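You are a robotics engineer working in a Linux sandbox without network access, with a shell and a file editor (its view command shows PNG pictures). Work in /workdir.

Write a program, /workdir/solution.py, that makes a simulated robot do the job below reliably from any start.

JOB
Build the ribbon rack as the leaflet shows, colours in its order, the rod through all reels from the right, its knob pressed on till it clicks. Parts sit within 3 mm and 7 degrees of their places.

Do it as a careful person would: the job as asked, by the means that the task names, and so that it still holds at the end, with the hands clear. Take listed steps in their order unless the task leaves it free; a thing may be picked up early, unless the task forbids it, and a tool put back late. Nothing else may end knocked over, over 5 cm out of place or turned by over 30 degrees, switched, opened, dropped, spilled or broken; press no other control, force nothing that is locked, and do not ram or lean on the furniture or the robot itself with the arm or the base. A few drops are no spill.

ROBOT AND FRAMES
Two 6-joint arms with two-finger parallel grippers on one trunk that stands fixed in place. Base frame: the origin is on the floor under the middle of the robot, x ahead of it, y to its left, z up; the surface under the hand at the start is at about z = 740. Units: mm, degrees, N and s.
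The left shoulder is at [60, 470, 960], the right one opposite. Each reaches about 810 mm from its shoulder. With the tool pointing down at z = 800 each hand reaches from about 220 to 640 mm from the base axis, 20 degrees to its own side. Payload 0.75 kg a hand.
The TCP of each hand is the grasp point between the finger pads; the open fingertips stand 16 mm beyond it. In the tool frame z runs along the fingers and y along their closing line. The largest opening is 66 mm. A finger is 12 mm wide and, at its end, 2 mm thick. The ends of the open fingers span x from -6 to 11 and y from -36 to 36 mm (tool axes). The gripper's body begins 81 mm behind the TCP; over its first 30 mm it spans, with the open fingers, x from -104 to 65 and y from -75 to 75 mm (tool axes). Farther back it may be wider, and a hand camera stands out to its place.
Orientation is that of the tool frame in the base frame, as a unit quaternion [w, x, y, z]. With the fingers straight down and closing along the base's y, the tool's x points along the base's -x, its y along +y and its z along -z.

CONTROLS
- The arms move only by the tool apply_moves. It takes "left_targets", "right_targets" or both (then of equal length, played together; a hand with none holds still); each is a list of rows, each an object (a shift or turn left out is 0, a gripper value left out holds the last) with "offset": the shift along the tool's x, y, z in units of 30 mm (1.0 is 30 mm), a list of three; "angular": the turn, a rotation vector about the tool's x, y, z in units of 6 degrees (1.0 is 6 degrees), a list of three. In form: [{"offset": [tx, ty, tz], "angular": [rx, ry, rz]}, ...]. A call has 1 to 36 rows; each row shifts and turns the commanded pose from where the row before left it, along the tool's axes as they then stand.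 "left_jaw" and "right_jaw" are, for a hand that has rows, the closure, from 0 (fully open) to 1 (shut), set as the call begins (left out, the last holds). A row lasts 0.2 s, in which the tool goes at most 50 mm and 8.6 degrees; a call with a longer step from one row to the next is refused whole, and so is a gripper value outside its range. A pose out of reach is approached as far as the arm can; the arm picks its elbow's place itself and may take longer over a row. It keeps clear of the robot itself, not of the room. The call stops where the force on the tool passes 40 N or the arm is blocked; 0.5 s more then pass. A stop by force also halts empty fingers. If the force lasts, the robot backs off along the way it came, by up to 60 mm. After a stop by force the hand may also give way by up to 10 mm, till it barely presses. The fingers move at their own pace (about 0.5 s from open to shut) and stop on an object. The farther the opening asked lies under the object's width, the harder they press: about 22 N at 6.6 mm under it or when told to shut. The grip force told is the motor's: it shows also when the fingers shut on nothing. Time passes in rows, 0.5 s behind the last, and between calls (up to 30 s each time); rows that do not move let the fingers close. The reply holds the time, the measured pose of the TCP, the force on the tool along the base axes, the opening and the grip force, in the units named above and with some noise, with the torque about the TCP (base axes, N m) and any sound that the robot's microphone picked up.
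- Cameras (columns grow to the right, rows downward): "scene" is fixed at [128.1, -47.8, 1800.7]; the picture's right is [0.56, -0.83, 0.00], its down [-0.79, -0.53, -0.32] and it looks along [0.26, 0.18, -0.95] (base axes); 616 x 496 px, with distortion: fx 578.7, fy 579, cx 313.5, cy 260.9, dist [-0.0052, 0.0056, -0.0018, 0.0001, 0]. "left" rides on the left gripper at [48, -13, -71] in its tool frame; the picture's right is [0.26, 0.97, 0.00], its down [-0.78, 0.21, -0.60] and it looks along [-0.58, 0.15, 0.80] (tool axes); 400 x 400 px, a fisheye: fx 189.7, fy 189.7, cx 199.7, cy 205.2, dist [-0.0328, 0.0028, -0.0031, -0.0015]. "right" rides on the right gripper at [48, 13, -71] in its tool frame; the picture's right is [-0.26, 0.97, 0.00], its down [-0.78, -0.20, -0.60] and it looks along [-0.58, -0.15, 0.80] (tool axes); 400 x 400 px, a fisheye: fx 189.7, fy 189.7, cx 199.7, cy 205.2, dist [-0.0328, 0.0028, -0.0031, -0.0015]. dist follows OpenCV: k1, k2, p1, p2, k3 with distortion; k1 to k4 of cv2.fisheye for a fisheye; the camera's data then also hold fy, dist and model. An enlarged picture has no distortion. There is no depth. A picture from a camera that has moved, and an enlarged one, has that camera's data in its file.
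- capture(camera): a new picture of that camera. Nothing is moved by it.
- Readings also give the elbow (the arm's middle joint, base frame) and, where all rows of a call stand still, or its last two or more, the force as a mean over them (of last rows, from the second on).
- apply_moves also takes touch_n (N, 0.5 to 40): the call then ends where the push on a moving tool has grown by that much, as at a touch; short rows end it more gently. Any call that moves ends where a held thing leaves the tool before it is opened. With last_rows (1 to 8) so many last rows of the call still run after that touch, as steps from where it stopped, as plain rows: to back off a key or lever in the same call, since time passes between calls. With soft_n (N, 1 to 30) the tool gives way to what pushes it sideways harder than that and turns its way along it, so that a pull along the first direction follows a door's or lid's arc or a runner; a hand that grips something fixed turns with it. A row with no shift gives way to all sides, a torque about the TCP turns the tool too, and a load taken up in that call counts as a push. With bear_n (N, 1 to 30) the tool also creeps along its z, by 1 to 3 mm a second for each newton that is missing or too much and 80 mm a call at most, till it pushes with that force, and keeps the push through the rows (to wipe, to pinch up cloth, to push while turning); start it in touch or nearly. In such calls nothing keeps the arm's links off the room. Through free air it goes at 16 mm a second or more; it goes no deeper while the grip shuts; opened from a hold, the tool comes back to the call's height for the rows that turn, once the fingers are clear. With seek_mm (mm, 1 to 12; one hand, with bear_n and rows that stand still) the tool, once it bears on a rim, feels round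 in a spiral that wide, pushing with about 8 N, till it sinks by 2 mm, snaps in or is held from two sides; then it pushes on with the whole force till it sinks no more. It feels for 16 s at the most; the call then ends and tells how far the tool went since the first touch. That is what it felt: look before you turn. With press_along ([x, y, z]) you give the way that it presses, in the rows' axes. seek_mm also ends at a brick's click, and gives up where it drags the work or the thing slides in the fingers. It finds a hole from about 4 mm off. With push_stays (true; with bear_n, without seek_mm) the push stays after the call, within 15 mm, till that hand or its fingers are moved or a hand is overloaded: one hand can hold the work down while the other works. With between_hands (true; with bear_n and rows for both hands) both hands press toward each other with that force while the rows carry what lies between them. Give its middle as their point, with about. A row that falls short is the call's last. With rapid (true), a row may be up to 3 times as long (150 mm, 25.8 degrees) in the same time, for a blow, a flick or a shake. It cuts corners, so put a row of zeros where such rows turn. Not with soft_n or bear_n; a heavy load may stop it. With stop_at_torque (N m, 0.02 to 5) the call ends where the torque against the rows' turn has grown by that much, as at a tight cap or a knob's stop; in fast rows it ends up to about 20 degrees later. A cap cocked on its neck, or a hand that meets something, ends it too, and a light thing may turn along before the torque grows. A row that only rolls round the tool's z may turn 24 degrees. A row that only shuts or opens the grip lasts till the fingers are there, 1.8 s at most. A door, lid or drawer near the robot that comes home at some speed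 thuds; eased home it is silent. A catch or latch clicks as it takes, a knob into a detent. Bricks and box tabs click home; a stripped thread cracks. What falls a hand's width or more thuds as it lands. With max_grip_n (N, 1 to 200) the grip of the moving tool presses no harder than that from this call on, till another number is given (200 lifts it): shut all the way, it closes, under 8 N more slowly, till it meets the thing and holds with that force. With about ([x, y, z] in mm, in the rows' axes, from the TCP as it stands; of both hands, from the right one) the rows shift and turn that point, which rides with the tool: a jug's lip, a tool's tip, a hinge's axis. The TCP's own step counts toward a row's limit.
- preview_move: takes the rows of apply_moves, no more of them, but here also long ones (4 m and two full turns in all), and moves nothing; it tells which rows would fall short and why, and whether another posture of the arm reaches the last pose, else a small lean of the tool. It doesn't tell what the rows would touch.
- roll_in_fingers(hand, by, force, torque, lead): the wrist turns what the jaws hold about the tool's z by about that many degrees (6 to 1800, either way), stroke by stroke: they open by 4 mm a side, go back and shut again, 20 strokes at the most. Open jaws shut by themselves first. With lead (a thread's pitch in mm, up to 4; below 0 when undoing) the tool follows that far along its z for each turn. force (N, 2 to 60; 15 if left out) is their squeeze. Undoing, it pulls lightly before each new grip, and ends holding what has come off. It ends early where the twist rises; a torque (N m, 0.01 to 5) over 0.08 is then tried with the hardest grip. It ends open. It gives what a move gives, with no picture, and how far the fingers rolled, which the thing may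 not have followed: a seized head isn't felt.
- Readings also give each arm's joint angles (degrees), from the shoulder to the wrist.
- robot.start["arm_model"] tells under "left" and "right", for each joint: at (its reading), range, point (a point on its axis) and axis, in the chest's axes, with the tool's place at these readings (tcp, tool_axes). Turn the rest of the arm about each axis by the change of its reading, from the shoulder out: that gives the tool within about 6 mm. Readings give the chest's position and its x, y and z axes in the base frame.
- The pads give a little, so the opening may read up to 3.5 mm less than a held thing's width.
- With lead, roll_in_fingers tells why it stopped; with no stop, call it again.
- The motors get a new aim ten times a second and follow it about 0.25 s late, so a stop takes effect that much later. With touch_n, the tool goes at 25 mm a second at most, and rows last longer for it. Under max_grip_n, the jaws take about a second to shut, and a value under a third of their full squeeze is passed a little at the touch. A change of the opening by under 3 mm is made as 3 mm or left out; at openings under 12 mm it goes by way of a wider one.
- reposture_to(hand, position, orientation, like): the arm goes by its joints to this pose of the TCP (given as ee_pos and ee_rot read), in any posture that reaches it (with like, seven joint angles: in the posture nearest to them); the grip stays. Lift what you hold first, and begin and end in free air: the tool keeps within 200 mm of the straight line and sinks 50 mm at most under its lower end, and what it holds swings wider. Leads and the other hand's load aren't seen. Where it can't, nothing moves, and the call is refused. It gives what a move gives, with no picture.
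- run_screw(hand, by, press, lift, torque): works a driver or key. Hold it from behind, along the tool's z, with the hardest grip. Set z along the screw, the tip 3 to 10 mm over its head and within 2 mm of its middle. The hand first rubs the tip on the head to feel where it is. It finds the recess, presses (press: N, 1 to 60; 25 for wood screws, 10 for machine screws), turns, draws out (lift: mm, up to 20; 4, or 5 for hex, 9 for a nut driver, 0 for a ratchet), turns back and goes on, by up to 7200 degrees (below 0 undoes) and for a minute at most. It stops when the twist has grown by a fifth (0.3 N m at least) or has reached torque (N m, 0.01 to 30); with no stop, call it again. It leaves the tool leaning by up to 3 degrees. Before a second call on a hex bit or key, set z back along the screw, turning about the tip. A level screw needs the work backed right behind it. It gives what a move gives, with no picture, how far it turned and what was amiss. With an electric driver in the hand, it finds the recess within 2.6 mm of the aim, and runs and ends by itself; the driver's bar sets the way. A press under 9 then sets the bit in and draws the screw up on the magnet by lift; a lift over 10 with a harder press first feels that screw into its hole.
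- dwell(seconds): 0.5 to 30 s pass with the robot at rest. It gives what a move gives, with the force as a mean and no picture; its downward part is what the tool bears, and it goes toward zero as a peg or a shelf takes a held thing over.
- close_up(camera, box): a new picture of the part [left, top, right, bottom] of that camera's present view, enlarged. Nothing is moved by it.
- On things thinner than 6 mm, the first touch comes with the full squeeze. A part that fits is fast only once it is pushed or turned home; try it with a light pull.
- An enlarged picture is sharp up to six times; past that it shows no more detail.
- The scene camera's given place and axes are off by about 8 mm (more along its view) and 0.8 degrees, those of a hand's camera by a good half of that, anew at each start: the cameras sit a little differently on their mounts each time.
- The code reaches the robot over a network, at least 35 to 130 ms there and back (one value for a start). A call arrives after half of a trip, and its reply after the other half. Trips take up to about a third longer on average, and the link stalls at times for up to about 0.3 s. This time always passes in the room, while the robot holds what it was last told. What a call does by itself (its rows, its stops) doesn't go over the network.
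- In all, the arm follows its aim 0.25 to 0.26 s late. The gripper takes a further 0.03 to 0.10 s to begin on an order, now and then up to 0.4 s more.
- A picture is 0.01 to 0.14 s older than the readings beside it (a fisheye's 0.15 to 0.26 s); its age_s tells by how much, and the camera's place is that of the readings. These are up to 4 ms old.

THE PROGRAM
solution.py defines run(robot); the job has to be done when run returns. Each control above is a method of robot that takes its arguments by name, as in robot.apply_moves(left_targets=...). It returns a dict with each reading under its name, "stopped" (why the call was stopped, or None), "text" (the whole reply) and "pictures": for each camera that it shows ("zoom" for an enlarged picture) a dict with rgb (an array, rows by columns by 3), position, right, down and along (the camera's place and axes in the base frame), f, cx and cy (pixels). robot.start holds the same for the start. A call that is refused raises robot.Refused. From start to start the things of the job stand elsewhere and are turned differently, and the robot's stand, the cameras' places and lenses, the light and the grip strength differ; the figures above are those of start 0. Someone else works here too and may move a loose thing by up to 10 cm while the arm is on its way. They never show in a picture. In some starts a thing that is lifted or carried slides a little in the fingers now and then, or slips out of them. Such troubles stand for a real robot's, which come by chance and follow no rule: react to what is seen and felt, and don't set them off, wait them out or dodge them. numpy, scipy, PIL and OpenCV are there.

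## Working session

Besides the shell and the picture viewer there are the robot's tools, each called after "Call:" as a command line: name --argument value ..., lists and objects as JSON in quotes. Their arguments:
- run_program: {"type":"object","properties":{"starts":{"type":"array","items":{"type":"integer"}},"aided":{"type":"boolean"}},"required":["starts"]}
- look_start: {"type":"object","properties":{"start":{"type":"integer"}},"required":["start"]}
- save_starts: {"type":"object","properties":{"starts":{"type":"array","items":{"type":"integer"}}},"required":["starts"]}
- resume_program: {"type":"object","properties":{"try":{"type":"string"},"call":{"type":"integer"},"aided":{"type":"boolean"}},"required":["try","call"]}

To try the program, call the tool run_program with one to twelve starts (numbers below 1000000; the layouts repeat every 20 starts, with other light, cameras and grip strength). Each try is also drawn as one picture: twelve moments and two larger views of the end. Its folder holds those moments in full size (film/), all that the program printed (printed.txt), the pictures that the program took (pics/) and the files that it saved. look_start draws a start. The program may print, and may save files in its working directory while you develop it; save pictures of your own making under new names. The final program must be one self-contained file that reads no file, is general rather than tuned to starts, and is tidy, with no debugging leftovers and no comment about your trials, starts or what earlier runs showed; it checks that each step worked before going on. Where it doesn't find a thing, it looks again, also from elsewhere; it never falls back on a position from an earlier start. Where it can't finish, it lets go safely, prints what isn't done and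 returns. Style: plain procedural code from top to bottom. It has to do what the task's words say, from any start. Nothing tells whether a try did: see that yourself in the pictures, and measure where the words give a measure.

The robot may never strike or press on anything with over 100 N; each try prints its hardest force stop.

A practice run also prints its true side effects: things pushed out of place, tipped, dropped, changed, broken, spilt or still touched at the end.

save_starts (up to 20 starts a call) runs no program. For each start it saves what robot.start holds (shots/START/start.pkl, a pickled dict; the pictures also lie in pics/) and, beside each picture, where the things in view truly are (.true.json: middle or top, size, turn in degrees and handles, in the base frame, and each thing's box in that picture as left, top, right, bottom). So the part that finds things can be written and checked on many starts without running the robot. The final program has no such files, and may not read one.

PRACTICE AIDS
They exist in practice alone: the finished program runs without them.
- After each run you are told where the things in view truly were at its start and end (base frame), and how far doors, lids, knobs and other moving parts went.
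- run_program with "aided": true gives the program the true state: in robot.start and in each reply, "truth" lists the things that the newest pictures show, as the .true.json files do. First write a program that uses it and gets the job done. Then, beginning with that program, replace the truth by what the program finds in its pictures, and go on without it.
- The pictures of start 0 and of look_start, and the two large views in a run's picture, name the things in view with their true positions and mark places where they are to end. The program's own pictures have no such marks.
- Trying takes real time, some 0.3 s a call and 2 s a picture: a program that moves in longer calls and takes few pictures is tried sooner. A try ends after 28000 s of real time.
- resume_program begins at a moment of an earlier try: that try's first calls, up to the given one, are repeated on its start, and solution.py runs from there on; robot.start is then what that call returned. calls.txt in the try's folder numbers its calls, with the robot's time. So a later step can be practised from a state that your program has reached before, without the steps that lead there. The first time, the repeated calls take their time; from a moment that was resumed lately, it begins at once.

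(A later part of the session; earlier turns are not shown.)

Call:
run_program --starts '[271,272,273,274,275,276,277,278,279,280,281,282]'

```text
start 271: the program ran to its end; ended at 756 s after 455 calls; force stops 0; side effects: none; picture: runs/037_start271/film.png
truly, at the start (base frame, mm): ribbon rack base middle [451.0, -273.0, 752.0], turned -86.0 degrees; rack end middle [480.0, 217.0, 784.0], turned -105.0 degrees; rack divider middle [469.0, 178.0, 783.0], turned -105.0 degrees; rack divider middle [459.0, 139.0, 783.0], turned -105.0 degrees; rack divider middle [449.0, 100.0, 783.0], turned -105.0 degrees; rack divider middle [439.0, 62.0, 783.0], turned -105.0 degrees; rack end middle [429.0, 23.0, 784.0], turned -105.0 degrees; red satin reel middle [252.0, 140.0, 778.0], turned 80.0 degrees; yellow satin reel middle [281.0, 300.0, 778.0], turned 79.0 degrees; green satin reel middle [242.0, 87.0, 778.0], turned 80.0 degrees; blue satin reel middle [271.0, 247.0, 778.0], turned 79.0 degrees; purple satin reel middle [262.0, 193.0, 778.0], turned 80.0 degrees; reel rod middle [276.0, -394.0, 760.0], turned -7.0 degrees; guide bar middle [312.0, -140.0, 746.0], turned -104.0 degrees; rod knob middle [236.0, -95.0, 750.0], turned 141.0 degrees; rod rest middle [245.0, -404.0, 751.0], turned -96.0 degrees
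truly, at the end (base frame, mm): ribbon rack base middle [343.0, -103.0, 752.0], turned -114.0 degrees; rack end middle [376.0, -30.0, 786.0], turned -114.0 degrees; rack divider middle [334.0, -149.0, 785.0], turned -114.0 degrees; rack divider middle [346.0, -121.0, 785.0], turned -114.0 degrees; rack divider middle [359.0, -94.0, 785.0], turned -114.0 degrees; rack divider middle [371.0, -66.0, 785.0], turned -114.0 degrees; rack end middle [311.0, -175.0, 786.0], turned -114.0 degrees; red satin reel middle [377.0, -53.0, 789.0], turned 149.0 degrees; yellow satin reel middle [365.0, -81.0, 789.0], turned -24.0 degrees; green satin reel middle [353.0, -107.0, 789.0], turned -24.0 degrees; blue satin reel middle [341.0, -135.0, 789.0], turned -24.0 degrees; purple satin reel middle [329.0, -162.0, 789.0], turned -24.0 degrees; reel rod middle [353.0, -108.0, 792.0], turned -24.0 degrees; guide bar middle [313.0, -91.0, 818.0], turned -114.0 degrees; rod knob middle [392.0, -19.0, 792.0], turned -24.0 degrees; rod rest middle [245.0, -404.0, 751.0], turned -96.0 degrees
Trouble while laying the base: the bar is not where it was
Trouble while pressing the knob on: the knob does not click home
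The rack is built.

start 272: the program ran to its end; ended at 673 s after 428 calls; force stops 0; side effects: none; picture: runs/037_start272/film.png
truly, at the start (base frame, mm): ribbon rack base middle [510.0, 10.0, 752.0], turned -68.0 degrees; rack end middle [514.0, 428.0, 784.0], turned -81.0 degrees; rack divider middle [520.0, 388.0, 783.0], turned -81.0 degrees; rack divider middle [526.0, 349.0, 783.0], turned -81.0 degrees; rack divider middle [532.0, 309.0, 783.0], turned -81.0 degrees; rack divider middle [539.0, 270.0, 783.0], turned -81.0 degrees; rack end middle [545.0, 230.0, 784.0], turned -81.0 degrees; red satin reel middle [393.0, 262.0, 778.0], turned 88.0 degrees; yellow satin reel middle [400.0, 424.0, 778.0], turned 87.0 degrees; green satin reel middle [391.0, 208.0, 778.0], turned 88.0 degrees; blue satin reel middle [398.0, 370.0, 778.0], turned 87.0 degrees; purple satin reel middle [395.0, 316.0, 778.0], turned 88.0 degrees; reel rod middle [370.0, -309.0, 760.0], turned 2.0 degrees; guide bar middle [537.0, -196.0, 746.0], turned -4.0 degrees; rod knob middle [313.0, 29.0, 750.0], turned 155.0 degrees; slotted stand middle [529.0, 329.0, 750.0], turned -81.0 degrees
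truly, at the end (base frame, mm): ribbon rack base middle [454.0, 33.0, 752.0], turned -98.0 degrees; rack end middle [465.0, 112.0, 786.0], turned -98.0 degrees; rack divider middle [458.0, -15.0, 785.0], turned -98.0 degrees; rack divider middle [463.0, 16.0, 785.0], turned -98.0 degrees; rack divider middle [467.0, 47.0, 785.0], turned -98.0 degrees; rack divider middle [471.0, 77.0, 785.0], turned -98.0 degrees; rack end middle [444.0, -46.0, 786.0], turned -98.0 degrees; red satin reel middle [473.0, 91.0, 789.0], turned 172.0 degrees; yellow satin reel middle [469.0, 62.0, 789.0], turned 172.0 degrees; green satin reel middle [465.0, 32.0, 789.0], turned -8.0 degrees; blue satin reel middle [460.0, 2.0, 789.0], turned -8.0 degrees; purple satin reel middle [456.0, -30.0, 789.0], turned 172.0 degrees; reel rod middle [464.0, 31.0, 792.0], turned -8.0 degrees; guide bar middle [422.0, 36.0, 818.0], turned 82.0 degrees; rod knob middle [478.0, 127.0, 792.0], turned -8.0 degrees; rod rest middle [340.0, -323.0, 751.0], turned -86.0 degrees
Trouble while laying the bar: the bar does not lie in its place
The rack is built.

start 273: the program ran to its end; ended at 743 s after 412 calls; force stops 0; side effects: none; picture: runs/037_start273/film.png
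truly, at the start (base frame, mm): ribbon rack base middle [386.0, 114.0, 752.0], turned 1.0 degrees; rack end middle [413.0, 487.0, 784.0], turned -84.0 degrees; rack divider middle [417.0, 447.0, 783.0], turned -84.0 degrees; rack divider middle [421.0, 407.0, 783.0], turned -84.0 degrees; rack divider middle [425.0, 367.0, 783.0], turned -84.0 degrees; rack divider middle [429.0, 327.0, 783.0], turned -84.0 degrees; rack end middle [433.0, 287.0, 784.0], turned -84.0 degrees; red satin reel middle [233.0, 278.0, 778.0], turned 81.0 degrees; yellow satin reel middle [259.0, 438.0, 778.0], turned 81.0 degrees; green satin reel middle [224.0, 224.0, 778.0], turned 81.0 degrees; blue satin reel middle [250.0, 384.0, 778.0], turned 81.0 degrees; purple satin reel middle [242.0, 331.0, 778.0], turned 81.0 degrees; reel rod middle [360.0, -223.0, 760.0], turned -19.0 degrees; guide bar middle [320.0, -81.0, 746.0], turned 179.0 degrees; rod knob middle [240.0, 107.0, 750.0], turned -102.0 degrees; slotted stand middle [423.0, 387.0, 750.0], turned -84.0 degrees
truly, at the end (base frame, mm): ribbon rack base middle [369.0, 97.0, 752.0], turned -84.0 degrees; rack end middle [361.0, 177.0, 786.0], turned -84.0 degrees; rack divider middle [384.0, 53.0, 785.0], turned -84.0 degrees; rack divider middle [381.0, 83.0, 785.0], turned -84.0 degrees; rack divider middle [378.0, 114.0, 785.0], turned -84.0 degrees; rack divider middle [374.0, 144.0, 785.0], turned -84.0 degrees; rack end middle [378.0, 17.0, 786.0], turned -84.0 degrees; red satin reel middle [373.0, 160.0, 789.0], turned 6.0 degrees; yellow satin reel middle [376.0, 130.0, 789.0], turned 6.0 degrees; green satin reel middle [379.0, 99.0, 789.0], turned 6.0 degrees; blue satin reel middle [383.0, 69.0, 789.0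], turned 6.0 degrees; purple satin reel middle [386.0, 38.0, 789.0], turned 5.0 degrees; reel rod middle [380.0, 96.0, 792.0], turned 15.0 degrees; guide bar middle [320.0, -81.0, 746.0], turned 179.0 degrees; rod knob middle [279.0, 543.0, 750.0], turned -165.0 degrees; reel cradle middle [241.0, 331.0, 747.0], turned -99.0 degrees
Trouble while pressing the knob on: the base is not where it was
Trouble while pressing the knob on: the left hand has no free way
Trouble while pressing the knob on: the left hand has no free way
Trouble while pressing the knob on: the left hand has no free way
Trouble while pressing the knob on: the right hand has no free way
Trouble while pressing the knob on: the right hand has no free way
Trouble while pressing the knob on: the right hand has no free way
Trouble while pressing the knob on: the right hand has no free way
Trouble while pressing the knob on: the right hand has no free way
Trouble while pressing the knob on: the right hand has no free way
Trouble while pressing the knob on: the right hand has no free way
Trouble while pressing the knob on: the right hand has no free way
Not done: pressing the knob on, centring the rod, laying the bar, taking the hands away.

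start 274: the program ran to its end; ended at 1284 s after 585 calls; force stops 0; side effects: none; picture: runs/037_start274/film.png
truly, at the start (base frame, mm): ribbon rack base middle [354.0, -127.0, 752.0], turned -138.0 degrees; rack end middle [457.0, 313.0, 784.0], turned -73.0 degrees; rack divider middle [469.0, 275.0, 783.0], turned -73.0 degrees; rack divider middle [481.0, 236.0, 783.0], turned -73.0 degrees; rack divider middle [493.0, 198.0, 783.0], turned -73.0 degrees; rack divider middle [505.0, 160.0, 783.0], turned -73.0 degrees; rack end middle [517.0, 122.0, 784.0], turned -73.0 degrees; red satin reel middle [272.0, 163.0, 778.0], turned 103.0 degrees; yellow satin reel middle [235.0, 320.0, 778.0], turned 103.0 degrees; green satin reel middle [284.0, 110.0, 778.0], turned 103.0 degrees; blue satin reel middle [248.0, 268.0, 778.0], turned 103.0 degrees; purple satin reel middle [260.0, 215.0, 778.0], turned 103.0 degrees; reel rod middle [421.0, -371.0, 760.0], turned 24.0 degrees; guide bar middle [372.0, -409.0, 762.0], turned -65.0 degrees; rod knob middle [359.0, 31.0, 750.0], turned 54.0 degrees; reel cradle middle [260.0, 215.0, 747.0], turned -77.0 degrees
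truly, at the end (base frame, mm): ribbon rack base middle [354.0, -127.0, 752.0], turned -138.0 degrees; rack end middle [457.0, 313.0, 784.0], turned -73.0 degrees; rack divider middle [469.0, 275.0, 783.0], turned -73.0 degrees; rack divider middle [481.0, 236.0, 783.0], turned -73.0 degrees; rack divider middle [493.0, 198.0, 783.0], turned -73.0 degrees; rack divider middle [505.0, 160.0, 783.0], turned -73.0 degrees; rack end middle [517.0, 122.0, 784.0], turned -73.0 degrees; red satin reel middle [272.0, 163.0, 778.0], turned 103.0 degrees; yellow satin reel middle [235.0, 320.0, 778.0], turned 103.0 degrees; green satin reel middle [284.0, 110.0, 778.0], turned 103.0 degrees; blue satin reel middle [248.0, 268.0, 778.0], turned 103.0 degrees; purple satin reel middle [260.0, 215.0, 778.0], turned 103.0 degrees; reel rod middle [421.0, -371.0, 760.0], turned 24.0 degrees; guide bar middle [372.0, -409.0, 762.0], turned -65.0 degrees; rod knob middle [359.0, 31.0, 750.0], turned 54.0 degrees; rod rest middle [399.0, -396.0, 751.0], turned -65.0 degrees
Trouble while finding the parts: no camera shows the leaflet
Trouble while finding the parts: no camera shows the leaflet well enough
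Trouble while finding the parts: no camera shows the leaflet well enough
Trouble while finding the parts: no camera shows the stand well enough
Trouble while finding the parts: no camera shows the leaflet well enough
Trouble while finding the parts: no camera shows the leaflet well enough
Trouble while finding the parts: no camera shows the leaflet well enough
Trouble while finding the parts: no camera shows the leaflet well enough
Trouble while finding the parts: no camera shows the leaflet well enough
Trouble while finding the parts: no camera shows the leaflet well enough
Trouble while finding the parts: no camera shows the leaflet well enough
Trouble while finding the parts: no camera shows the leaflet well enough
Not done: finding the parts, laying the base, setting in the end 1, setting in the end 0, setting in the divider 0, setting in the divider 1, setting in the divider 2, setting in the divider 3, setting in the reel 0, setting in the reel 1, setting in the reel 2, setting in the reel 3, setting in the reel 4, threading the rod, pressing the knob on, centring the rod, laying the bar, taking the hands away.

start 275: the program ran to its end; ended at 671 s after 420 calls; force stops 0; side effects: none; picture: runs/037_start275/film.png
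truly, at the start (base frame, mm): ribbon rack base middle [483.0, 27.0, 752.0], turned -72.0 degrees; rack end middle [505.0, 450.0, 784.0], turned -82.0 degrees; rack divider middle [510.0, 411.0, 783.0], turned -82.0 degrees; rack divider middle [516.0, 371.0, 783.0], turned -82.0 degrees; rack divider middle [522.0, 332.0, 783.0], turned -82.0 degrees; rack divider middle [527.0, 292.0, 783.0], turned -82.0 degrees; rack end middle [533.0, 252.0, 784.0], turned -82.0 degrees; red satin reel middle [305.0, 319.0, 778.0], turned 74.0 degrees; yellow satin reel middle [350.0, 474.0, 778.0], turned 74.0 degrees; green satin reel middle [291.0, 267.0, 778.0], turned 74.0 degrees; blue satin reel middle [335.0, 423.0, 778.0], turned 74.0 degrees; purple satin reel middle [320.0, 371.0, 778.0], turned 74.0 degrees; reel rod middle [334.0, -255.0, 760.0], turned 24.0 degrees; guide bar middle [444.0, -233.0, 746.0], turned -87.0 degrees; rod knob middle [342.0, 41.0, 750.0], turned 9.0 degrees; reel cradle middle [320.0, 371.0, 747.0], turned -106.0 degrees
truly, at the end (base frame, mm): ribbon rack base middle [448.0, 45.0, 752.0], turned -97.0 degrees; rack end middle [458.0, 124.0, 786.0], turned -97.0 degrees; rack divider middle [452.0, -3.0, 785.0], turned -97.0 degrees; rack divider middle [456.0, 28.0, 785.0], turned -97.0 degrees; rack divider middle [460.0, 59.0, 785.0], turned -97.0 degrees; rack divider middle [464.0, 89.0, 785.0], turned -97.0 degrees; rack end middle [438.0, -35.0, 786.0], turned -97.0 degrees; red satin reel middle [466.0, 105.0, 789.0], turned -7.0 degrees; yellow satin reel middle [462.0, 74.0, 789.0], turned -7.0 degrees; green satin reel middle [458.0, 44.0, 789.0], turned -7.0 degrees; blue satin reel middle [455.0, 13.0, 789.0],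 turned -7.0 degrees; purple satin reel middle [451.0, -18.0, 789.0], turned -7.0 degrees; reel rod middle [458.0, 42.0, 792.0], turned -7.0 degrees; guide bar middle [416.0, 48.0, 818.0], turned -97.0 degrees; rod knob middle [470.0, 138.0, 792.0], turned 173.0 degrees; reel cradle middle [320.0, 371.0, 747.0], turned -106.0 degrees
The rack is built.

start 276: the program ran to its end; ended at 739 s after 424 calls; force stops 0; side effects: none; picture: runs/037_start276/film.png
truly, at the start (base frame, mm): ribbon rack base middle [495.0, -58.0, 752.0], turned -111.0 degrees; rack end middle [545.0, 309.0, 784.0], turned -98.0 degrees; rack divider middle [540.0, 270.0, 783.0], turned -98.0 degrees; rack divider middle [534.0, 230.0, 783.0], turned -98.0 degrees; rack divider middle [529.0, 190.0, 783.0], turned -98.0 degrees; rack divider middle [524.0, 151.0, 783.0], turned -98.0 degrees; rack end middle [519.0, 111.0, 784.0], turned -98.0 degrees; red satin reel middle [412.0, 243.0, 778.0], turned 89.0 degrees; yellow satin reel middle [415.0, 404.0, 778.0], turned 89.0 degrees; green satin reel middle [412.0, 189.0, 778.0], turned 89.0 degrees; blue satin reel middle [414.0, 350.0, 778.0], turned 89.0 degrees; purple satin reel middle [413.0, 297.0, 778.0], turned 89.0 degrees; reel rod middle [337.0, -229.0, 760.0], turned -18.0 degrees; guide bar middle [415.0, -393.0, 746.0], turned 91.0 degrees; rod knob middle [346.0, 142.0, 750.0], turned 68.0 degrees; reel cradle middle [413.0, 297.0, 747.0], turned -91.0 degrees
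truly, at the end (base frame, mm): ribbon rack base middle [372.0, -5.0, 752.0], turned -101.0 degrees; rack end middle [387.0, 73.0, 786.0], turned -101.0 degrees; rack divider middle [373.0, -51.0, 785.0], turned -101.0 degrees; rack divider middle [379.0, -22.0, 785.0], turned -101.0 degrees; rack divider middle [385.0, 8.0, 785.0], turned -101.0 degrees; rack divider middle [391.0, 38.0, 785.0], turned -101.0 degrees; rack end middle [357.0, -82.0, 786.0], turned -101.0 degrees; red satin reel middle [393.0, 52.0, 789.0], turned -12.0 degrees; yellow satin reel middle [388.0, 24.0, 789.0], turned 170.0 degrees; green satin reel middle [382.0, -6.0, 789.0], turned 170.0 degrees; blue satin reel middle [376.0, -36.0, 789.0], turned -12.0 degrees; purple satin reel middle [370.0, -66.0, 789.0], turned 170.0 degrees; reel rod middle [381.0, -8.0, 792.0], turned 44.0 degrees; guide bar middle [340.0, 0.0, 818.0], turned -101.0 degrees; rod knob middle [400.0, 87.0, 792.0], turned 169.0 degrees; reel cradle middle [414.0, 296.0, 747.0], turned -91.0 degrees
The rack is built.

start 277: the program ran to its end; ended at 638 s after 396 calls; force stops 0; side effects: none; picture: runs/037_start277/film.png
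truly, at the start (base frame, mm): ribbon rack base middle [515.0, 30.0, 752.0], turned -95.0 degrees; rack end middle [510.0, 384.0, 784.0], turned -96.0 degrees; rack divider middle [506.0, 345.0, 783.0], turned -96.0 degrees; rack divider middle [502.0, 305.0, 783.0], turned -96.0 degrees; rack divider middle [498.0, 265.0, 783.0], turned -96.0 degrees; rack divider middle [494.0, 225.0, 783.0], turned -96.0 degrees; rack end middle [490.0, 185.0, 784.0], turned -96.0 degrees; red satin reel middle [307.0, 293.0, 778.0], turned 82.0 degrees; yellow satin reel middle [330.0, 453.0, 778.0], turned 82.0 degrees; green satin reel middle [300.0, 239.0, 778.0], turned 82.0 degrees; blue satin reel middle [322.0, 400.0, 778.0], turned 82.0 degrees; purple satin reel middle [315.0, 346.0, 778.0], turned 82.0 degrees; reel rod middle [493.0, -198.0, 760.0], turned 7.0 degrees; guide bar middle [406.0, -177.0, 762.0], turned 98.0 degrees; rod knob middle [307.0, 40.0, 750.0], turned -19.0 degrees; reel cradle middle [315.0, 346.0, 747.0], turned -98.0 degrees
truly, at the end (base frame, mm): ribbon rack base middle [421.0, 48.0, 752.0], turned -100.0 degrees; rack end middle [434.0, 127.0, 786.0], turned -99.0 degrees; rack divider middle [424.0, 0.0, 785.0], turned -99.0 degrees; rack divider middle [429.0, 31.0, 785.0], turned -100.0 degrees; rack divider middle [434.0, 61.0, 785.0], turned -100.0 degrees; rack divider middle [439.0, 92.0, 785.0], turned -100.0 degrees; rack end middle [408.0, -31.0, 786.0], turned -99.0 degrees; red satin reel middle [441.0, 106.0, 789.0], turned 171.0 degrees; yellow satin reel middle [436.0, 77.0, 789.0], turned -9.0 degrees; green satin reel middle [431.0, 46.0, 789.0], turned 171.0 degrees; blue satin reel middle [427.0, 17.0, 789.0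], turned 171.0 degrees; purple satin reel middle [422.0, -14.0, 789.0], turned 171.0 degrees; reel rod middle [431.0, 45.0, 792.0], turned -10.0 degrees; guide bar middle [389.0, 53.0, 818.0], turned 81.0 degrees; rod knob middle [447.0, 141.0, 792.0], turned 171.0 degrees; reel cradle middle [315.0, 346.0, 747.0], turned -98.0 degrees
The rack is built.

start 278: the program ran to its end; ended at 669 s after 420 calls; force stops 0; side effects: none; picture: runs/037_start278/film.png
truly, at the start (base frame, mm): ribbon rack base middle [569.0, -10.0, 752.0], turned -62.0 degrees; rack end middle [564.0, 425.0, 784.0], turned -77.0 degrees; rack divider middle [573.0, 386.0, 783.0], turned -77.0 degrees; rack divider middle [582.0, 347.0, 783.0], turned -77.0 degrees; rack divider middle [591.0, 308.0, 783.0], turned -77.0 degrees; rack divider middle [600.0, 269.0, 783.0], turned -77.0 degrees; rack end middle [609.0, 230.0, 784.0], turned -77.0 degrees; red satin reel middle [371.0, 144.0, 778.0], turned 93.0 degrees; yellow satin reel middle [363.0, 305.0, 778.0], turned 93.0 degrees; green satin reel middle [373.0, 90.0, 778.0], turned 93.0 degrees; blue satin reel middle [366.0, 251.0, 778.0], turned 92.0 degrees; purple satin reel middle [368.0, 198.0, 778.0], turned 93.0 degrees; reel rod middle [385.0, -221.0, 760.0], turned -15.0 degrees; guide bar middle [324.0, -219.0, 762.0], turned -104.0 degrees; rod knob middle [399.0, 22.0, 750.0], turned 2.0 degrees; rod rest middle [353.0, -227.0, 751.0], turned -104.0 degrees
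truly, at the end (base frame, mm): ribbon rack base middle [503.0, 36.0, 752.0], turned -92.0 degrees; rack end middle [506.0, 116.0, 786.0], turned -92.0 degrees; rack divider middle [511.0, -11.0, 785.0], turned -92.0 degrees; rack divider middle [513.0, 20.0, 785.0], turned -92.0 degrees; rack divider middle [514.0, 51.0, 785.0], turned -92.0 degrees; rack divider middle [515.0, 82.0, 785.0], turned -92.0 degrees; rack end middle [500.0, -44.0, 786.0], turned -92.0 degrees; red satin reel middle [515.0, 96.0, 789.0], turned -2.0 degrees; yellow satin reel middle [514.0, 67.0, 789.0], turned -3.0 degrees; green satin reel middle [513.0, 36.0, 789.0], turned -3.0 degrees; blue satin reel middle [511.0, 6.0, 789.0], turned -3.0 degrees; purple satin reel middle [510.0, -27.0, 789.0], turned -2.0 degrees; reel rod middle [513.0, 34.0, 792.0], turned -3.0 degrees; guide bar middle [471.0, 36.0, 818.0], turned -92.0 degrees; rod knob middle [517.0, 131.0, 792.0], turned 177.0 degrees
The rack is built.

start 279: the program ran to its end; ended at 944 s after 555 calls; force stops 0; side effects: none; picture: runs/037_start279/film.png
truly, at the start (base frame, mm): ribbon rack base middle [456.0, -60.0, 752.0], turned -102.0 degrees; rack end middle [507.0, 333.0, 784.0], turned -117.0 degrees; rack divider middle [489.0, 297.0, 783.0], turned -117.0 degrees; rack divider middle [471.0, 262.0, 783.0], turned -117.0 degrees; rack divider middle [452.0, 226.0, 783.0], turned -117.0 degrees; rack divider middle [434.0, 190.0, 783.0], turned -117.0 degrees; rack end middle [416.0, 155.0, 784.0], turned -117.0 degrees; red satin reel middle [273.0, 241.0, 778.0], turned 96.0 degrees; yellow satin reel middle [256.0, 402.0, 778.0], turned 96.0 degrees; green satin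 reel middle [279.0, 187.0, 778.0], turned 96.0 degrees; blue satin reel middle [262.0, 349.0, 778.0], turned 96.0 degrees; purple satin reel middle [267.0, 295.0, 778.0], turned 96.0 degrees; reel rod middle [290.0, -284.0, 760.0], turned 6.0 degrees; guide bar middle [232.0, -304.0, 762.0], turned -83.0 degrees; rod knob middle [314.0, 53.0, 750.0], turned 30.0 degrees; slotted stand middle [462.0, 244.0, 750.0], turned -117.0 degrees
truly, at the end (base frame, mm): ribbon rack base middle [408.0, -15.0, 752.0], turned -105.0 degrees; rack end middle [429.0, 63.0, 786.0], turned -105.0 degrees; rack divider middle [406.0, -62.0, 785.0], turned -105.0 degrees; rack divider middle [414.0, -32.0, 785.0], turned -105.0 degrees; rack divider middle [422.0, -2.0, 785.0], turned -105.0 degrees; rack divider middle [430.0, 28.0, 785.0], turned -105.0 degrees; rack end middle [387.0, -92.0, 786.0], turned -105.0 degrees; red satin reel middle [434.0, 42.0, 789.0], turned -15.0 degrees; yellow satin reel middle [426.0, 12.0, 789.0], turned -15.0 degrees; green satin reel middle [418.0, -17.0, 789.0], turned 165.0 degrees; blue satin reel middle [410.0, -47.0, 789.0], turned -15.0 degrees; purple satin reel middle [402.0, -76.0, 789.0], turned -15.0 degrees; reel rod middle [417.0, -19.0, 792.0], turned -16.0 degrees; guide bar middle [377.0, -5.0, 818.0], turned 75.0 degrees; rod knob middle [443.0, 75.0, 792.0], turned 165.0 degrees; rod rest middle [262.0, -301.0, 751.0], turned -83.0 degrees
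Trouble while pressing the knob on: the knob is not where it was
Trouble while laying the bar: the right hand has no free way
Trouble while laying the bar: stopped in row 5 (right hand): the held thing left the tool; the commanded pose is now the measured one
Trouble while laying the bar: the bar has slipped out of the fingers
Trouble while laying the bar: stopped in row 9 (right hand): the held thing left the tool; the commanded pose is now the measured one
Trouble while laying the bar: the bar has slipped out of the fingers
Trouble while laying the bar: the bar does not lie in its place
The rack is built.

start 280: the program ran to its end; ended at 651 s after 397 calls; force stops 0; side effects: none; picture: runs/037_start280/film.png
truly, at the start (base frame, mm): ribbon rack base middle [445.0, 25.0, 752.0], turned 164.0 degrees; rack end middle [430.0, 492.0, 784.0], turned -81.0 degrees; rack divider middle [436.0, 453.0, 783.0], turned -81.0 degrees; rack divider middle [443.0, 413.0, 783.0], turned -81.0 degrees; rack divider middle [449.0, 374.0, 783.0], turned -81.0 degrees; rack divider middle [455.0, 334.0, 783.0], turned -81.0 degrees; rack end middle [461.0, 295.0, 784.0], turned -81.0 degrees; red satin reel middle [292.0, 263.0, 778.0], turned 82.0 degrees; yellow satin reel middle [314.0, 424.0, 778.0], turned 82.0 degrees; green satin reel middle [285.0, 210.0, 778.0], turned 83.0 degrees; blue satin reel middle [307.0, 370.0, 778.0], turned 82.0 degrees; purple satin reel middle [300.0, 317.0, 778.0], turned 82.0 degrees; reel rod middle [370.0, -266.0, 760.0], turned 29.0 degrees; guide bar middle [454.0, -126.0, 746.0], turned 173.0 degrees; rod knob middle [291.0, 123.0, 750.0], turned 3.0 degrees; reel cradle middle [300.0, 317.0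, 747.0], turned -98.0 degrees
truly, at the end (base frame, mm): ribbon rack base middle [433.0, 60.0, 752.0], turned -93.0 degrees; rack end middle [437.0, 139.0, 786.0], turned -93.0 degrees; rack divider middle [442.0, 13.0, 785.0], turned -93.0 degrees; rack divider middle [443.0, 44.0, 785.0], turned -93.0 degrees; rack divider middle [444.0, 74.0, 785.0], turned -93.0 degrees; rack divider middle [446.0, 105.0, 785.0], turned -93.0 degrees; rack end middle [430.0, -20.0, 786.0], turned -93.0 degrees; red satin reel middle [447.0, 119.0, 789.0], turned 176.0 degrees; yellow satin reel middle [446.0, 91.0, 789.0], turned 177.0 degrees; green satin reel middle [444.0, 60.0, 789.0], turned -3.0 degrees; blue satin reel middle [442.0, 29.0, 789.0], turned -3.0 degrees; purple satin reel middle [441.0, -2.0, 789.0], turned 177.0 degrees; reel rod middle [444.0, 57.0, 792.0], turned 6.0 degrees; guide bar middle [401.0, 60.0, 818.0], turned -93.0 degrees; rod knob middle [449.0, 154.0, 792.0], turned 177.0 degrees; reel cradle middle [299.0, 317.0, 747.0], turned -98.0 degrees
The rack is built.

start 281: the program ran to its end; ended at 712 s after 429 calls; force stops 0; side effects: none; picture: runs/037_start281/film.png
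truly, at the start (base frame, mm): ribbon rack base middle [331.0, -23.0, 752.0], turned 168.0 degrees; rack end middle [518.0, 297.0, 784.0], turned -109.0 degrees; rack divider middle [505.0, 259.0, 783.0], turned -109.0 degrees; rack divider middle [491.0, 221.0, 783.0], turned -109.0 degrees; rack divider middle [478.0, 184.0, 783.0], turned -109.0 degrees; rack divider middle [465.0, 146.0, 783.0], turned -109.0 degrees; rack end middle [452.0, 108.0, 784.0], turned -109.0 degrees; red satin reel middle [297.0, 277.0, 778.0], turned 100.0 degrees; yellow satin reel middle [269.0, 437.0, 778.0], turned 100.0 degrees; green satin reel middle [307.0, 224.0, 778.0], turned 100.0 degrees; blue satin reel middle [279.0, 384.0, 778.0], turned 100.0 degrees; purple satin reel middle [288.0, 331.0, 778.0], turned 100.0 degrees; reel rod middle [371.0, -322.0, 760.0], turned -20.0 degrees; guide bar middle [332.0, -263.0, 762.0], turned -109.0 degrees; rod knob middle [306.0, 129.0, 750.0], turned -157.0 degrees; slotted stand middle [485.0, 202.0, 750.0], turned -109.0 degrees
truly, at the end (base frame, mm): ribbon rack base middle [331.0, -16.0, 752.0], turned -102.0 degrees; rack end middle [348.0, 61.0, 786.0], turned -102.0 degrees; rack divider middle [331.0, -64.0, 785.0], turned -102.0 degrees; rack divider middle [338.0, -33.0, 785.0], turned -102.0 degrees; rack divider middle [344.0, -3.0, 785.0], turned -102.0 degrees; rack divider middle [351.0, 27.0, 785.0], turned -102.0 degrees; rack end middle [314.0, -93.0, 786.0], turned -102.0 degrees; red satin reel middle [354.0, 41.0, 789.0], turned 168.0 degrees; yellow satin reel middle [348.0, 13.0, 789.0], turned 168.0 degrees; green satin reel middle [341.0, -17.0, 789.0], turned 168.0 degrees; blue satin reel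 middle [335.0, -47.0, 789.0], turned 169.0 degrees; purple satin reel middle [328.0, -77.0, 789.0], turned -14.0 degrees; reel rod middle [341.0, -20.0, 792.0], turned 23.0 degrees; guide bar middle [299.0, -10.0, 818.0], turned 78.0 degrees; rod knob middle [361.0, 75.0, 792.0], turned -12.0 degrees; reel cradle middle [289.0, 331.0, 747.0], turned -80.0 degrees
The rack is built.

start 282: the program ran to its end; ended at 670 s after 402 calls; force stops 0; side effects: none; picture: runs/037_start282/film.png
truly, at the start (base frame, mm): ribbon rack base middle [387.0, -14.0, 752.0], turned 71.0 degrees; rack end middle [444.0, 373.0, 784.0], turned -91.0 degrees; rack divider middle [443.0, 333.0, 783.0], turned -91.0 degrees; rack divider middle [442.0, 293.0, 783.0], turned -91.0 degrees; rack divider middle [441.0, 253.0, 783.0], turned -91.0 degrees; rack divider middle [440.0, 213.0, 783.0], turned -91.0 degrees; rack end middle [439.0, 173.0, 784.0], turned -91.0 degrees; red satin reel middle [259.0, 262.0, 778.0], turned 89.0 degrees; yellow satin reel middle [263.0, 424.0, 778.0], turned 88.0 degrees; green satin reel middle [258.0, 208.0, 778.0], turned 89.0 degrees; blue satin reel middle [262.0, 370.0, 778.0], turned 88.0 degrees; purple satin reel middle [260.0, 316.0, 778.0], turned 89.0 degrees; reel rod middle [280.0, -262.0, 760.0], turned 25.0 degrees; guide bar middle [437.0, -217.0, 746.0], turned 155.0 degrees; rod knob middle [355.0, 243.0, 750.0], turned -52.0 degrees; slotted stand middle [442.0, 273.0, 750.0], turned -91.0 degrees
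truly, at the end (base frame, mm): ribbon rack base middle [384.0, -6.0, 752.0], turned -102.0 degrees; rack end middle [401.0, 72.0, 786.0], turned -102.0 degrees; rack divider middle [385.0, -54.0, 785.0], turned -102.0 degrees; rack divider middle [391.0, -24.0, 785.0], turned -102.0 degrees; rack divider middle [398.0, 7.0, 785.0], turned -102.0 degrees; rack divider middle [404.0, 36.0, 785.0], turned -102.0 degrees; rack end middle [369.0, -85.0, 786.0], turned -102.0 degrees; red satin reel middle [407.0, 50.0, 789.0], turned 169.0 degrees; yellow satin reel middle [401.0, 22.0, 789.0], turned -11.0 degrees; green satin reel middle [395.0, -8.0, 789.0], turned 168.0 degrees; blue satin reel middle [389.0, -38.0, 789.0], turned -12.0 degrees; purple satin reel middle [382.0, -69.0, 789.0], turned 168.0 degrees; reel rod middle [394.0, -11.0, 792.0], turned 169.0 degrees; guide bar middle [353.0, 0.0, 818.0], turned 78.0 degrees; rod knob middle [414.0, 84.0, 792.0], turned -12.0 degrees; reel cradle middle [259.0, 316.0, 747.0], turned -91.0 degrees
The rack is built.
```

```bash
cd /workdir/dev; cat <<'EOF' | python3 judge.py
271 343 -103 376 -30 311 -175 377 -53 365 -81 353 -107 341 -135 329 -162 313 -91 392 -19 353 -108
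272 454 33 465 112 444 -46 473 91 469 62 465 32 460 2 456 -30 422 36 478 127 464 31
275 448 45 458 124 438 -35 466 105 462 74 458 44 455 13 451 -18 416 48 470 138 458 42
276 372 -5 387 73 357 -82 393 52 388 24 382 -6 376 -36 370 -66 340 0 400 87 381 -8
277 421 48 434 127 408 -31 441 106 436 77 431 46 427 17 422 -14 389 53 447 141 431 45
278 503 36 506 116 500 -44 515 96 514 67 513 36 511 6 510 -27 471 36 517 131 513 34
279 408 -15 429 63 387 -92 434 42 426 12 418 -17 410 -47 402 -76 377 -5 443 75 417 -19
280 433 60 437 139 430 -20 447 119 446 91 444 60 442 29 441 -2 401 60 449 154 444 57
281 331 -16 348 61 314 -93 354 41 348 13 341 -17 335 -47 328 -77 299 -10 361 75 341 -20
282 384 -6 401 72 369 -85 407 50 401 22 395 -8 389 -38 382 -69 353 0 414 84 394 -11
EOF
cd ../runs/037_start274; ls pics | grep -v json | head -40 | tr '\n' ' '; head -40 calls.txt | tr '\n' ';'; python3 /workdir/dev/mont.py 4 0.62 pics/000_scene.png $(ls pics/*zoom.png | head -11); sed -n '/^def colours_of/,$p' /workdir/dev/src/find.py | head -5; sed -n 200,427p /workdir/dev/src/find.py
```

```text
271 max 2.8 red 2.5,0.6 yel 1.9,1.1 grn -0.4,0.8 blu -1.0,1.3 pur -2.4,1.4 bar 1.3,-0.3 knob -1.5,0.4 rod -1.0,1.2
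272 max 2.3 red 2.0,1.2 yel 0.3,1.0 grn -0.5,1.0 blu -1.1,0.0 pur 0.2,0.3 bar 1.2,-0.1 knob -1.1,1.4 rod -0.8,0.2
275 max 1.0 red 0.2,0.4 yel 0.5,0.3 grn -0.3,0.0 blu -0.1,0.9 pur 0.1,0.8 bar 1.0,-0.1 knob 0.2,0.2 rod 0.2,0.3
276 max 2.1 red 2.0,-0.2 yel -0.5,0.2 grn -0.9,0.0 blu -1.3,-0.2 pur -1.7,-0.4 bar 1.2,-0.4 knob -0.4,0.0 rod -0.3,-0.6
277 max 1.7 red 1.5,0.3 yel -0.1,0.1 grn 0.3,0.2 blu -1.4,1.0 pur -1.0,1.1 bar 0.3,-0.4 knob -0.8,0.6 rod -0.2,0.4
278 max 1.6 red 1.6,-0.3 yel -0.4,-0.2 grn -0.4,-0.0 blu -1.3,-0.9 pur 0.7,-0.6 bar 1.2,0.0 knob -0.3,0.4 rod 0.1,0.1
279 max 1.6 red 0.2,0.2 yel 0.2,0.3 grn -0.7,0.2 blu -0.6,0.3 pur -1.6,0.2 bar -1.5,-0.5 knob -0.8,0.2 rod 0.0,-0.3
280 max 2.8 red 2.4,1.4 yel -0.5,1.6 grn -0.5,1.0 blu -0.4,0.4 pur -0.4,0.7 bar 1.4,0.0 knob 0.6,1.9 rod 1.0,1.1
281 max 1.8 red 1.4,0.2 yel -1.0,0.3 grn -1.2,-0.0 blu -1.6,0.6 pur -1.8,0.2 bar 1.0,-0.5 knob -0.1,-0.3 rod 0.3,0.6
282 max 2.9 red 2.5,1.4 yel 0.2,1.1 grn -0.2,1.2 blu -0.6,1.3 pur 0.1,0.6 bar 0.3,0.4 knob 1.0,1.4 rod 1.4,0.8
000_left.png 000_right.png 000_scene.png 006_zoom.png 009_zoom.png 010_zoom.png 011_zoom.png 016_zoom.png 017_zoom.png 018_zoom.png 019_zoom.png 020_zoom.png 024_zoom.png 030_zoom.png 031_zoom.png 032_zoom.png 033_zoom.png 034_zoom.png 039_zoom.png 044_zoom.png 045_zoom.png 046_zoom.png 047_zoom.png 048_zoom.png 053_zoom.png 057_zoom.png 058_zoom.png 062_zoom.png 066_zoom.png 070_zoom.png 074_zoom.png 075_zoom.png 079_zoom.png 084_zoom.png 086_zoom.png 087_zoom.png 088_zoom.png 091_zoom.png 093_zoom.png 096_zoom.png 1 0.8 s reposture_to;2 1.5 s reposture_to;3 6.1 s apply_moves;4 9.9 s apply_moves;5 9.9 s close_up;6 15.8 s apply_moves;7 15.8 s close_up;8 16.2 s close_up;9 16.9 s close_up;10 23.1 s apply_moves;11 28.2 s apply_moves;12 28.2 s close_up;13 28.8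 s close_up;14 29.9 s close_up;15 30.9 s close_up;16 31.2 s close_up;17 36.9 s apply_moves;18 41.9 s apply_moves;19 41.9 s close_up;20 47.2 s apply_moves;21 52.4 s apply_moves;22 52.5 s close_up;23 53.0 s close_up;24 53.9 s close_up;25 54.6 s close_up;26 55.3 s close_up;27 61.0 s apply_moves;28 66.2 s apply_moves;29 66.2 s close_up;30 72.1 s apply_moves;31 77.5 s apply_moves;32 77.5 s close_up;33 78.2 s close_up;34 79.0 s close_up;35 79.4 s close_up;36 80.0 s close_up;37 86.3 s apply_moves;38 91.8 s apply_moves;39 91.8 s close_up;40 97.7 s apply_moves;    return max(0, beyond.min(axis=0, initial=30).max()) + np.clip(-under.min() - 5, 0, 30)


def wrong_face(view, T):
    """Whether the face that a knob at T (camera frame) shows lacks its hole, or has one where it should be closed."""
    facing = unit(inv(T)[:3, 3])[0]
    middle, rim = (sample(view["light"], project(view, apply(T, ring(9.5 * np.sign(facing), 0, 0, radius, 12)))[None])
                   for radius in (2, 7.5))
    shown = abs(facing) > 0.3 and rim.max() < np.median(view["light"]) - 0.1
    return shown and (np.median(rim - middle) > 0.15) != (facing > 0)


def best_pose(w, camera, view, name, parent, options, shape=None, aside=np.inf, doubt=lambda T: 0):
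    """Tries a thing in several poses, each with its spread, and keeps the one that the picture shows best.
    Returns its lead over the worst."""
    merits = []
    for T, spread in options:
        hang(w, name, parent, T, spread)
        fit = match(w, camera, view, name, shape, aside)
        merits.append(fit["match"] - 0.003 * np.linalg.slogdet(spread)[1]
                      - doubt(where(w, camera + " camera") @ fit["pose"])
                      - 0.25 * (name == "knob" and wrong_face(view, fit["pose"])) if fit else -1)
    hang(w, name, parent, *options[int(np.argmax(merits))])
    return np.ptp(merits)


def guesses(clues, heights, name, shape, hints):
    """Lists of poses to try a thing in, each with its spread: one list for each place, the likeliest first.
    Hints are the poses that it has had; a part that has them may also have tumbled."""
    kind, body = kind_of(name), body_of(name)
    size, loose = np.clip(np.linalg.norm(body["half"]), 33, 150), name in SEAT
    step, ground = 650 / size, BACKGROUND if kind == "leaflet" else WORKTOP
    skin = np.unique(np.vstack([shape["corners"], body["skin"][::5]]).round(1), axis=0) if loose else body["skin"][:8]
    options = [(score + 0.03, T, True)
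               for score, T in likely_poses(clues, heights, shape, skin, stable_lies(kind, step), ground)]
    best = [apply(T, body["centre"]) for _, T, _ in sorted(options, key=lambda option: option[0])[-1:]]
    for spots in blotches(clues, heights, size, best) if hints else ():
        options += [(score * (1 - 0.004 * (apply(T, body["centre"])[2] - TABLE)), T, False)
                    for score, T in likely_poses(clues, heights, shape, skin, tumbled_lies(kind), spots)]
    options += [(0.11 + abs(rating(clues, shape, T, np.zeros((1, 3)))[0]), T, False) for T in hints]
    options = sorted((option for option in options if option[0] > 0.1), key=lambda option: -option[0])
    flip = pose(body["centre"]) @ turn(EZ, 180) @ pose(-body["centre"])
    twins = np.array([apply(S, skin[::len(skin) // 30 + 1]) for S in SYMMETRY.get(kind, [shift()])])

    def differ(T, U):
        return np.abs(apply(T, twins) - apply(U, twins[0])).max(axis=(1, 2)).min() > max(9, 0.2 * size)

    while options:
        middles = np.array([apply(clues["back"] @ T, body["centre"]) for _, T, _ in options])
        here, tries = np.linalg.norm(np.cross(middles, unit(middles[0])), axis=1) < max(40, 0.6 * size), []
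        for (_, T, stable), near in zip(options, here):
            if near and len(tries) < (20 if loose else 8) and all(differ(T, U) for U, _ in tries):
                level = stable and name != "leaflet" and (over_table([(body, T)]) < 1 or name == "bar")
                up, tip = (0.3, 0.1) if level else (6, 1 if stable else 7)
                tries += [(U, upright_spread(U, 60, up, tip, 0.6 * step, body["centre"]))
                          for U in (T, T @ flip)[:1 if loose or name == "leaflet" else 2]]
        yield tries
        options = [option for option, near in zip(options, here) if not near]


def doubled(w, name):
    """Whether a thing has been found where another of its kind is."""
    return any(np.linalg.norm(middle_of(w, other) - middle_of(w, name)) < (5 if kind_of(name) in EDGEWISE else 12)
               for other in w["things"] if other != name and kind_of(other) == kind_of(name))


def sightings(w, camera, name, shape, colours, hints):
    """Seeks a thing in a wide picture and checks the likeliest places in enlarged ones. Pauses at each find."""
    view = snap(w, camera, np.vstack([WORKTOP, BACKGROUND + 250 * EZ if name == "leaflet" else WORKTOP + 60 * EZ]), 0)
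    for other in ("stand", "base", "rest"):
        if other in w["things"]:
            observe(w, camera, view, other, 0.45)
    clues, heights, margin = clues_to(w, camera, view, name, colours), relief(w), 0.02 if camera == "scene" else 0.1

    def rated(T):
        return rating(clues, shape, T, np.zeros((1, 3)))[0]

    def doubt(T):
        return 0.006 * unsteady(heights, body_of(name), T) - 0.3 * rated(T) if name in SEAT else 0

    for _, tries in zip(range(6), guesses(clues, relief(w, "leaflet"), name, shape, hints)):
        zoom = snap(w, camera, np.vstack([apply(T, shape["corners"]) for T, _ in tries]), margin)
        best_pose(w, camera, zoom, name, None, tries, shape, 8, doubt)
        fitted = observe(w, camera, zoom, name, 0.45, shape, 8) and not doubled(w, name)
        if fitted and (hints or rated(where(w, name)) > 0.07):
            zoom = snap(w, camera, apply(where(w, name), shape["corners"]), margin)
            if observe(w, camera, zoom, name, 0.45, shape):
                yield
        forget(w, name)


def cameras(w, name):
    """The scene camera, and then the free hands' cameras, taken over the table, first to where a thing was."""
    near = np.array([*middle_of(w, name)[:2], TABLE] if name in w["value"] else [370, 0, TABLE])
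    stand_clear(w)
    yield "scene"
    points = [np.array([x, y, TABLE]) for x in (290, 430, 570) for y in (-330, -110, 110, 330)]
    for point in [near] + sorted(points, key=lambda point: np.linalg.norm(point - near)):
        hand = "left" if point[1] > -20 else "right"
        if not held(w, hand) and viewpoints(w, hand, point, 210):
            park(w, other_hand(hand))
            watch(w, hand, point, [1 if name == "leaflet" else 0.2, 0, -1], distances=(210,))
            yield hand


def lookalikes(w, name):
    """A part's pose, and the half turns of it that have much the same outline, each with its spread."""
    centre, spread = body_of(name)["centre"], w["cov"][np.ix_(w["rows"][name], w["rows"][name])]
    turns = [shift()] + [pose(centre) @ turn(axis, 180) @ pose(-centre) for axis in HALF_TURNS.get(kind_of(name), ())]
    return [(where(w, name) @ S, seen_from(S) @ spread @ seen_from(S).T + spread_of([3, 1, 1], 1)) for S in turns]


def confirm(w, name):
    """Looks at a fallen part, and at what it may have knocked, from several sides. Tells whether it fits
    the first two pictures in which it would not be largely hidden."""
    point, body = middle_of(w, name), [(body_of(name), where(w, name))]
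    hand = max(SIDE, key=lambda hand: len(viewpoints(w, hand, point, 170)) * (not held(w, hand)))
    ready(w, hand)
    around = [other for other in w["things"] if other not in (name, "leaflet") and not w["parent"][other]
              and gap([(body_of(other), where(w, other))], body, 60) < 60]
    for other in set(around) & set(SEAT):
        jostle(w, other, 12, 6)
    facing, agreeing = yaw_of(where(w, name)), 0
    for yaw, tilt in ((45, 38), (225, 38), (135, 38), (315, 38), (90, 20), (270, 20)):
        watch(w, hand, point, tool_turn(facing + yaw, tilt)[:3, 2])
        view, back = snap(w, hand, corners_of(w, name), 0.25), inv(where(w, name))
        for other in around:
            observe(w, hand, view, other, 0.45)
        best_pose(w, hand, view, name, None, lookalikes(w, name),
                  doubt=lambda T: 0.01 * np.linalg.norm(six(back @ T)[3:]))
        shown, whole = (len(visible_edges(view, shape_of(name), between(w, hand + " camera", name), others)[0])
                        for others in (screens(w, hand, name), []))
        if shown > 0.5 * whole:
            if not observe(w, hand, view, name, 0.51 if kind_of(name) in EDGEWISE else 0.38) or doubled(w, name):
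                return False
            agreeing += 1
            if agreeing == 2:
                return True
    return False


def find(w, name):
    """Looks for a thing, with all that stands on it, until a camera shows it."""
    load = [other for other in w["parent"] if w["parent"][other] == name]
    shape = joined([(shape_of(name), np.zeros(3))] + [(shape_of(other), w["value"][other][:3, 3]) for other in load])
    colours = [c for other in [name] + load for c in w["colour"].get(other) or COLOURS_OF.get(kind_of(other), ["wood"])]
    again = name in SEAT and "surveyed" in w
    hints = [where(w, name), w["surveyed"][name], where(w, "base") @ SEAT[name]] if again else []
    forget(w, name)
    for camera in cameras(w, name):
        for _ in sightings(w, camera, name, shape, colours, hints):
            if not hints or confirm(w, name):
                w["things"] += load
                return
            stand_clear(w)
    w["vain searches"] += 1
    raise Trouble("no camera shows the " + name)


def views_of(w, name):
    """Enlarged pictures of a thing and of what stands on it, from one camera after another."""
    for camera in cameras(w, name):
        points = np.vstack([corners_of(w, other) for other in w["things"] if name in (other, w["parent"][other])])
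        view = snap(w, camera, points, 0.02 if camera == "scene" else 0.1)
        if observe(w, camera, view, name):
            yield camera, view
    raise Trouble("no camera shows the %s well enough" % name)


def ribbons_on(w, name, patches):
    """The ribbon colour of each of five patches of points on a thing. Four of them have to show."""
    for camera, view in views_of(w, name):
        pixels = project(view, apply(between(w, camera + " camera", name), patches))
        hues = sample(view["layers"], pixels)[..., 1:] * in_picture(view, pixels)[..., None]
        fits = np.array([np.mean(hues @ unit(COLOURS[colour][1:3]) > 0.85 * np.linalg.norm(hues, axis=2) + 0.02, axis=1)
                         for colour in RIBBONS]).T
        order = linear_sum_assignment(-fits)[1]
        if np.sum(fits[np.arange(5), order] > 0.2) >= 4:
            return [RIBBONS[k] for k in order]


def tell_ends(w, spread):
    """Finds which way round each end is in the stand."""
    unsure = ["end 0", "end 1"]
    for camera, view in views_of(w, "stand"):
        for name in list(unsure):
            lead = best_pose(w, camera, view, name, "stand", [(w["value"][name] @ F, spread) for F in FLIPS])
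            if lead > 0.04 and observe(w, camera, view, name, 0.4):
                unsure.remove(name)
        if not unsure:
            return


def map_table(w):
    """Maps how far each spot lies inside what is surely table: what looks like it, and what lies between the things."""
    view, back = w["overview"], inv(where(w, "scene camera"))
    bare = mean_under(view, apply(back, WORKTOP)[:, None], likeness(against_table(view, back), ["grey"])) > 0.3
    fence = ConvexHull(np.vstack([corners_of(w, name)[:, :2] for name in w["things"]])).equations
    table = bare | ((WORKTOP[:, :2] @ fence[:, :2].T + fence[:, 2]).max(axis=1) < 0)
    table = cv2.morphologyEx(table.reshape(WORKTOP_CELLS).astype(np.uint8), cv2.MORPH_CLOSE, np.ones((5, 5), np.uint8))
    w["table"] = 5 * cv2.distanceTransform(np.pad(table, 1), cv2.DIST_L2, 3)[1:-1, 1:-1]


def survey(w):
    """Finds all the things, and reads the order of the colours from the leaflet's view from above."""
    w["things"] = []
    find(w, "leaflet")
    stripes = [[on_leaflet(66 + 18.4 * k + dx, up) for dx in (-2, 0, 2) for up in range(40, 62, 3)] for k in range(5)]
    order = ribbons_on(w, "leaflet", stripes)
    in_slot, on_rails = spread_of([0.3, 0.7, 0.1], [0.1, 0.4, 0.3]), spread_of([1.5, 0.4, 0.3], [0.01, 0.5, 1])
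    for name, x in zip(("end 0", "divider 3", "divider 2", "divider 1", "divider 0", "end 1"), range(-100, 101, 40)):
        believe(w, name, shift(x, 0, 6), in_slot, "stand")
    places = [shift(x, 0, 38) for x in range(-108, 109, 54)]
    for name, T in zip(REELS, places):
        believe(w, name, T, on_rails, "cradle")
    believe(w, "rod", shift(70, 30, 20), spread_of([3, 2, 0.3], [0.01, 0.2, 1.5]), "rest")
    for name in ("base", "stand", "cradle", "rest", "bar", "knob"):
        find(w, name)
    tell_ends(w, in_slot)
    bands = [apply(T, ring(0, 0, 0, 27.5, 48)[6:19]) for T in places]
    for colour, T in zip(ribbons_on(w, "cradle", bands), places):
        hang(w, REELS[order.index(colour)], "cradle", T, on_rails)
    w["colour"] = {name: [colour] for name, colour in zip(REELS, order)}
    observe(w, *next(views_of(w, "rest")), "rod")
    stand_clear(w)
    w["overview"] = snap(w, "scene", np.vstack([WORKTOP, WORKTOP + 60 * EZ]), 0)
    w["surveyed"] = {name: where(w, name) for name in w["things"]}
    map_table(w)
```

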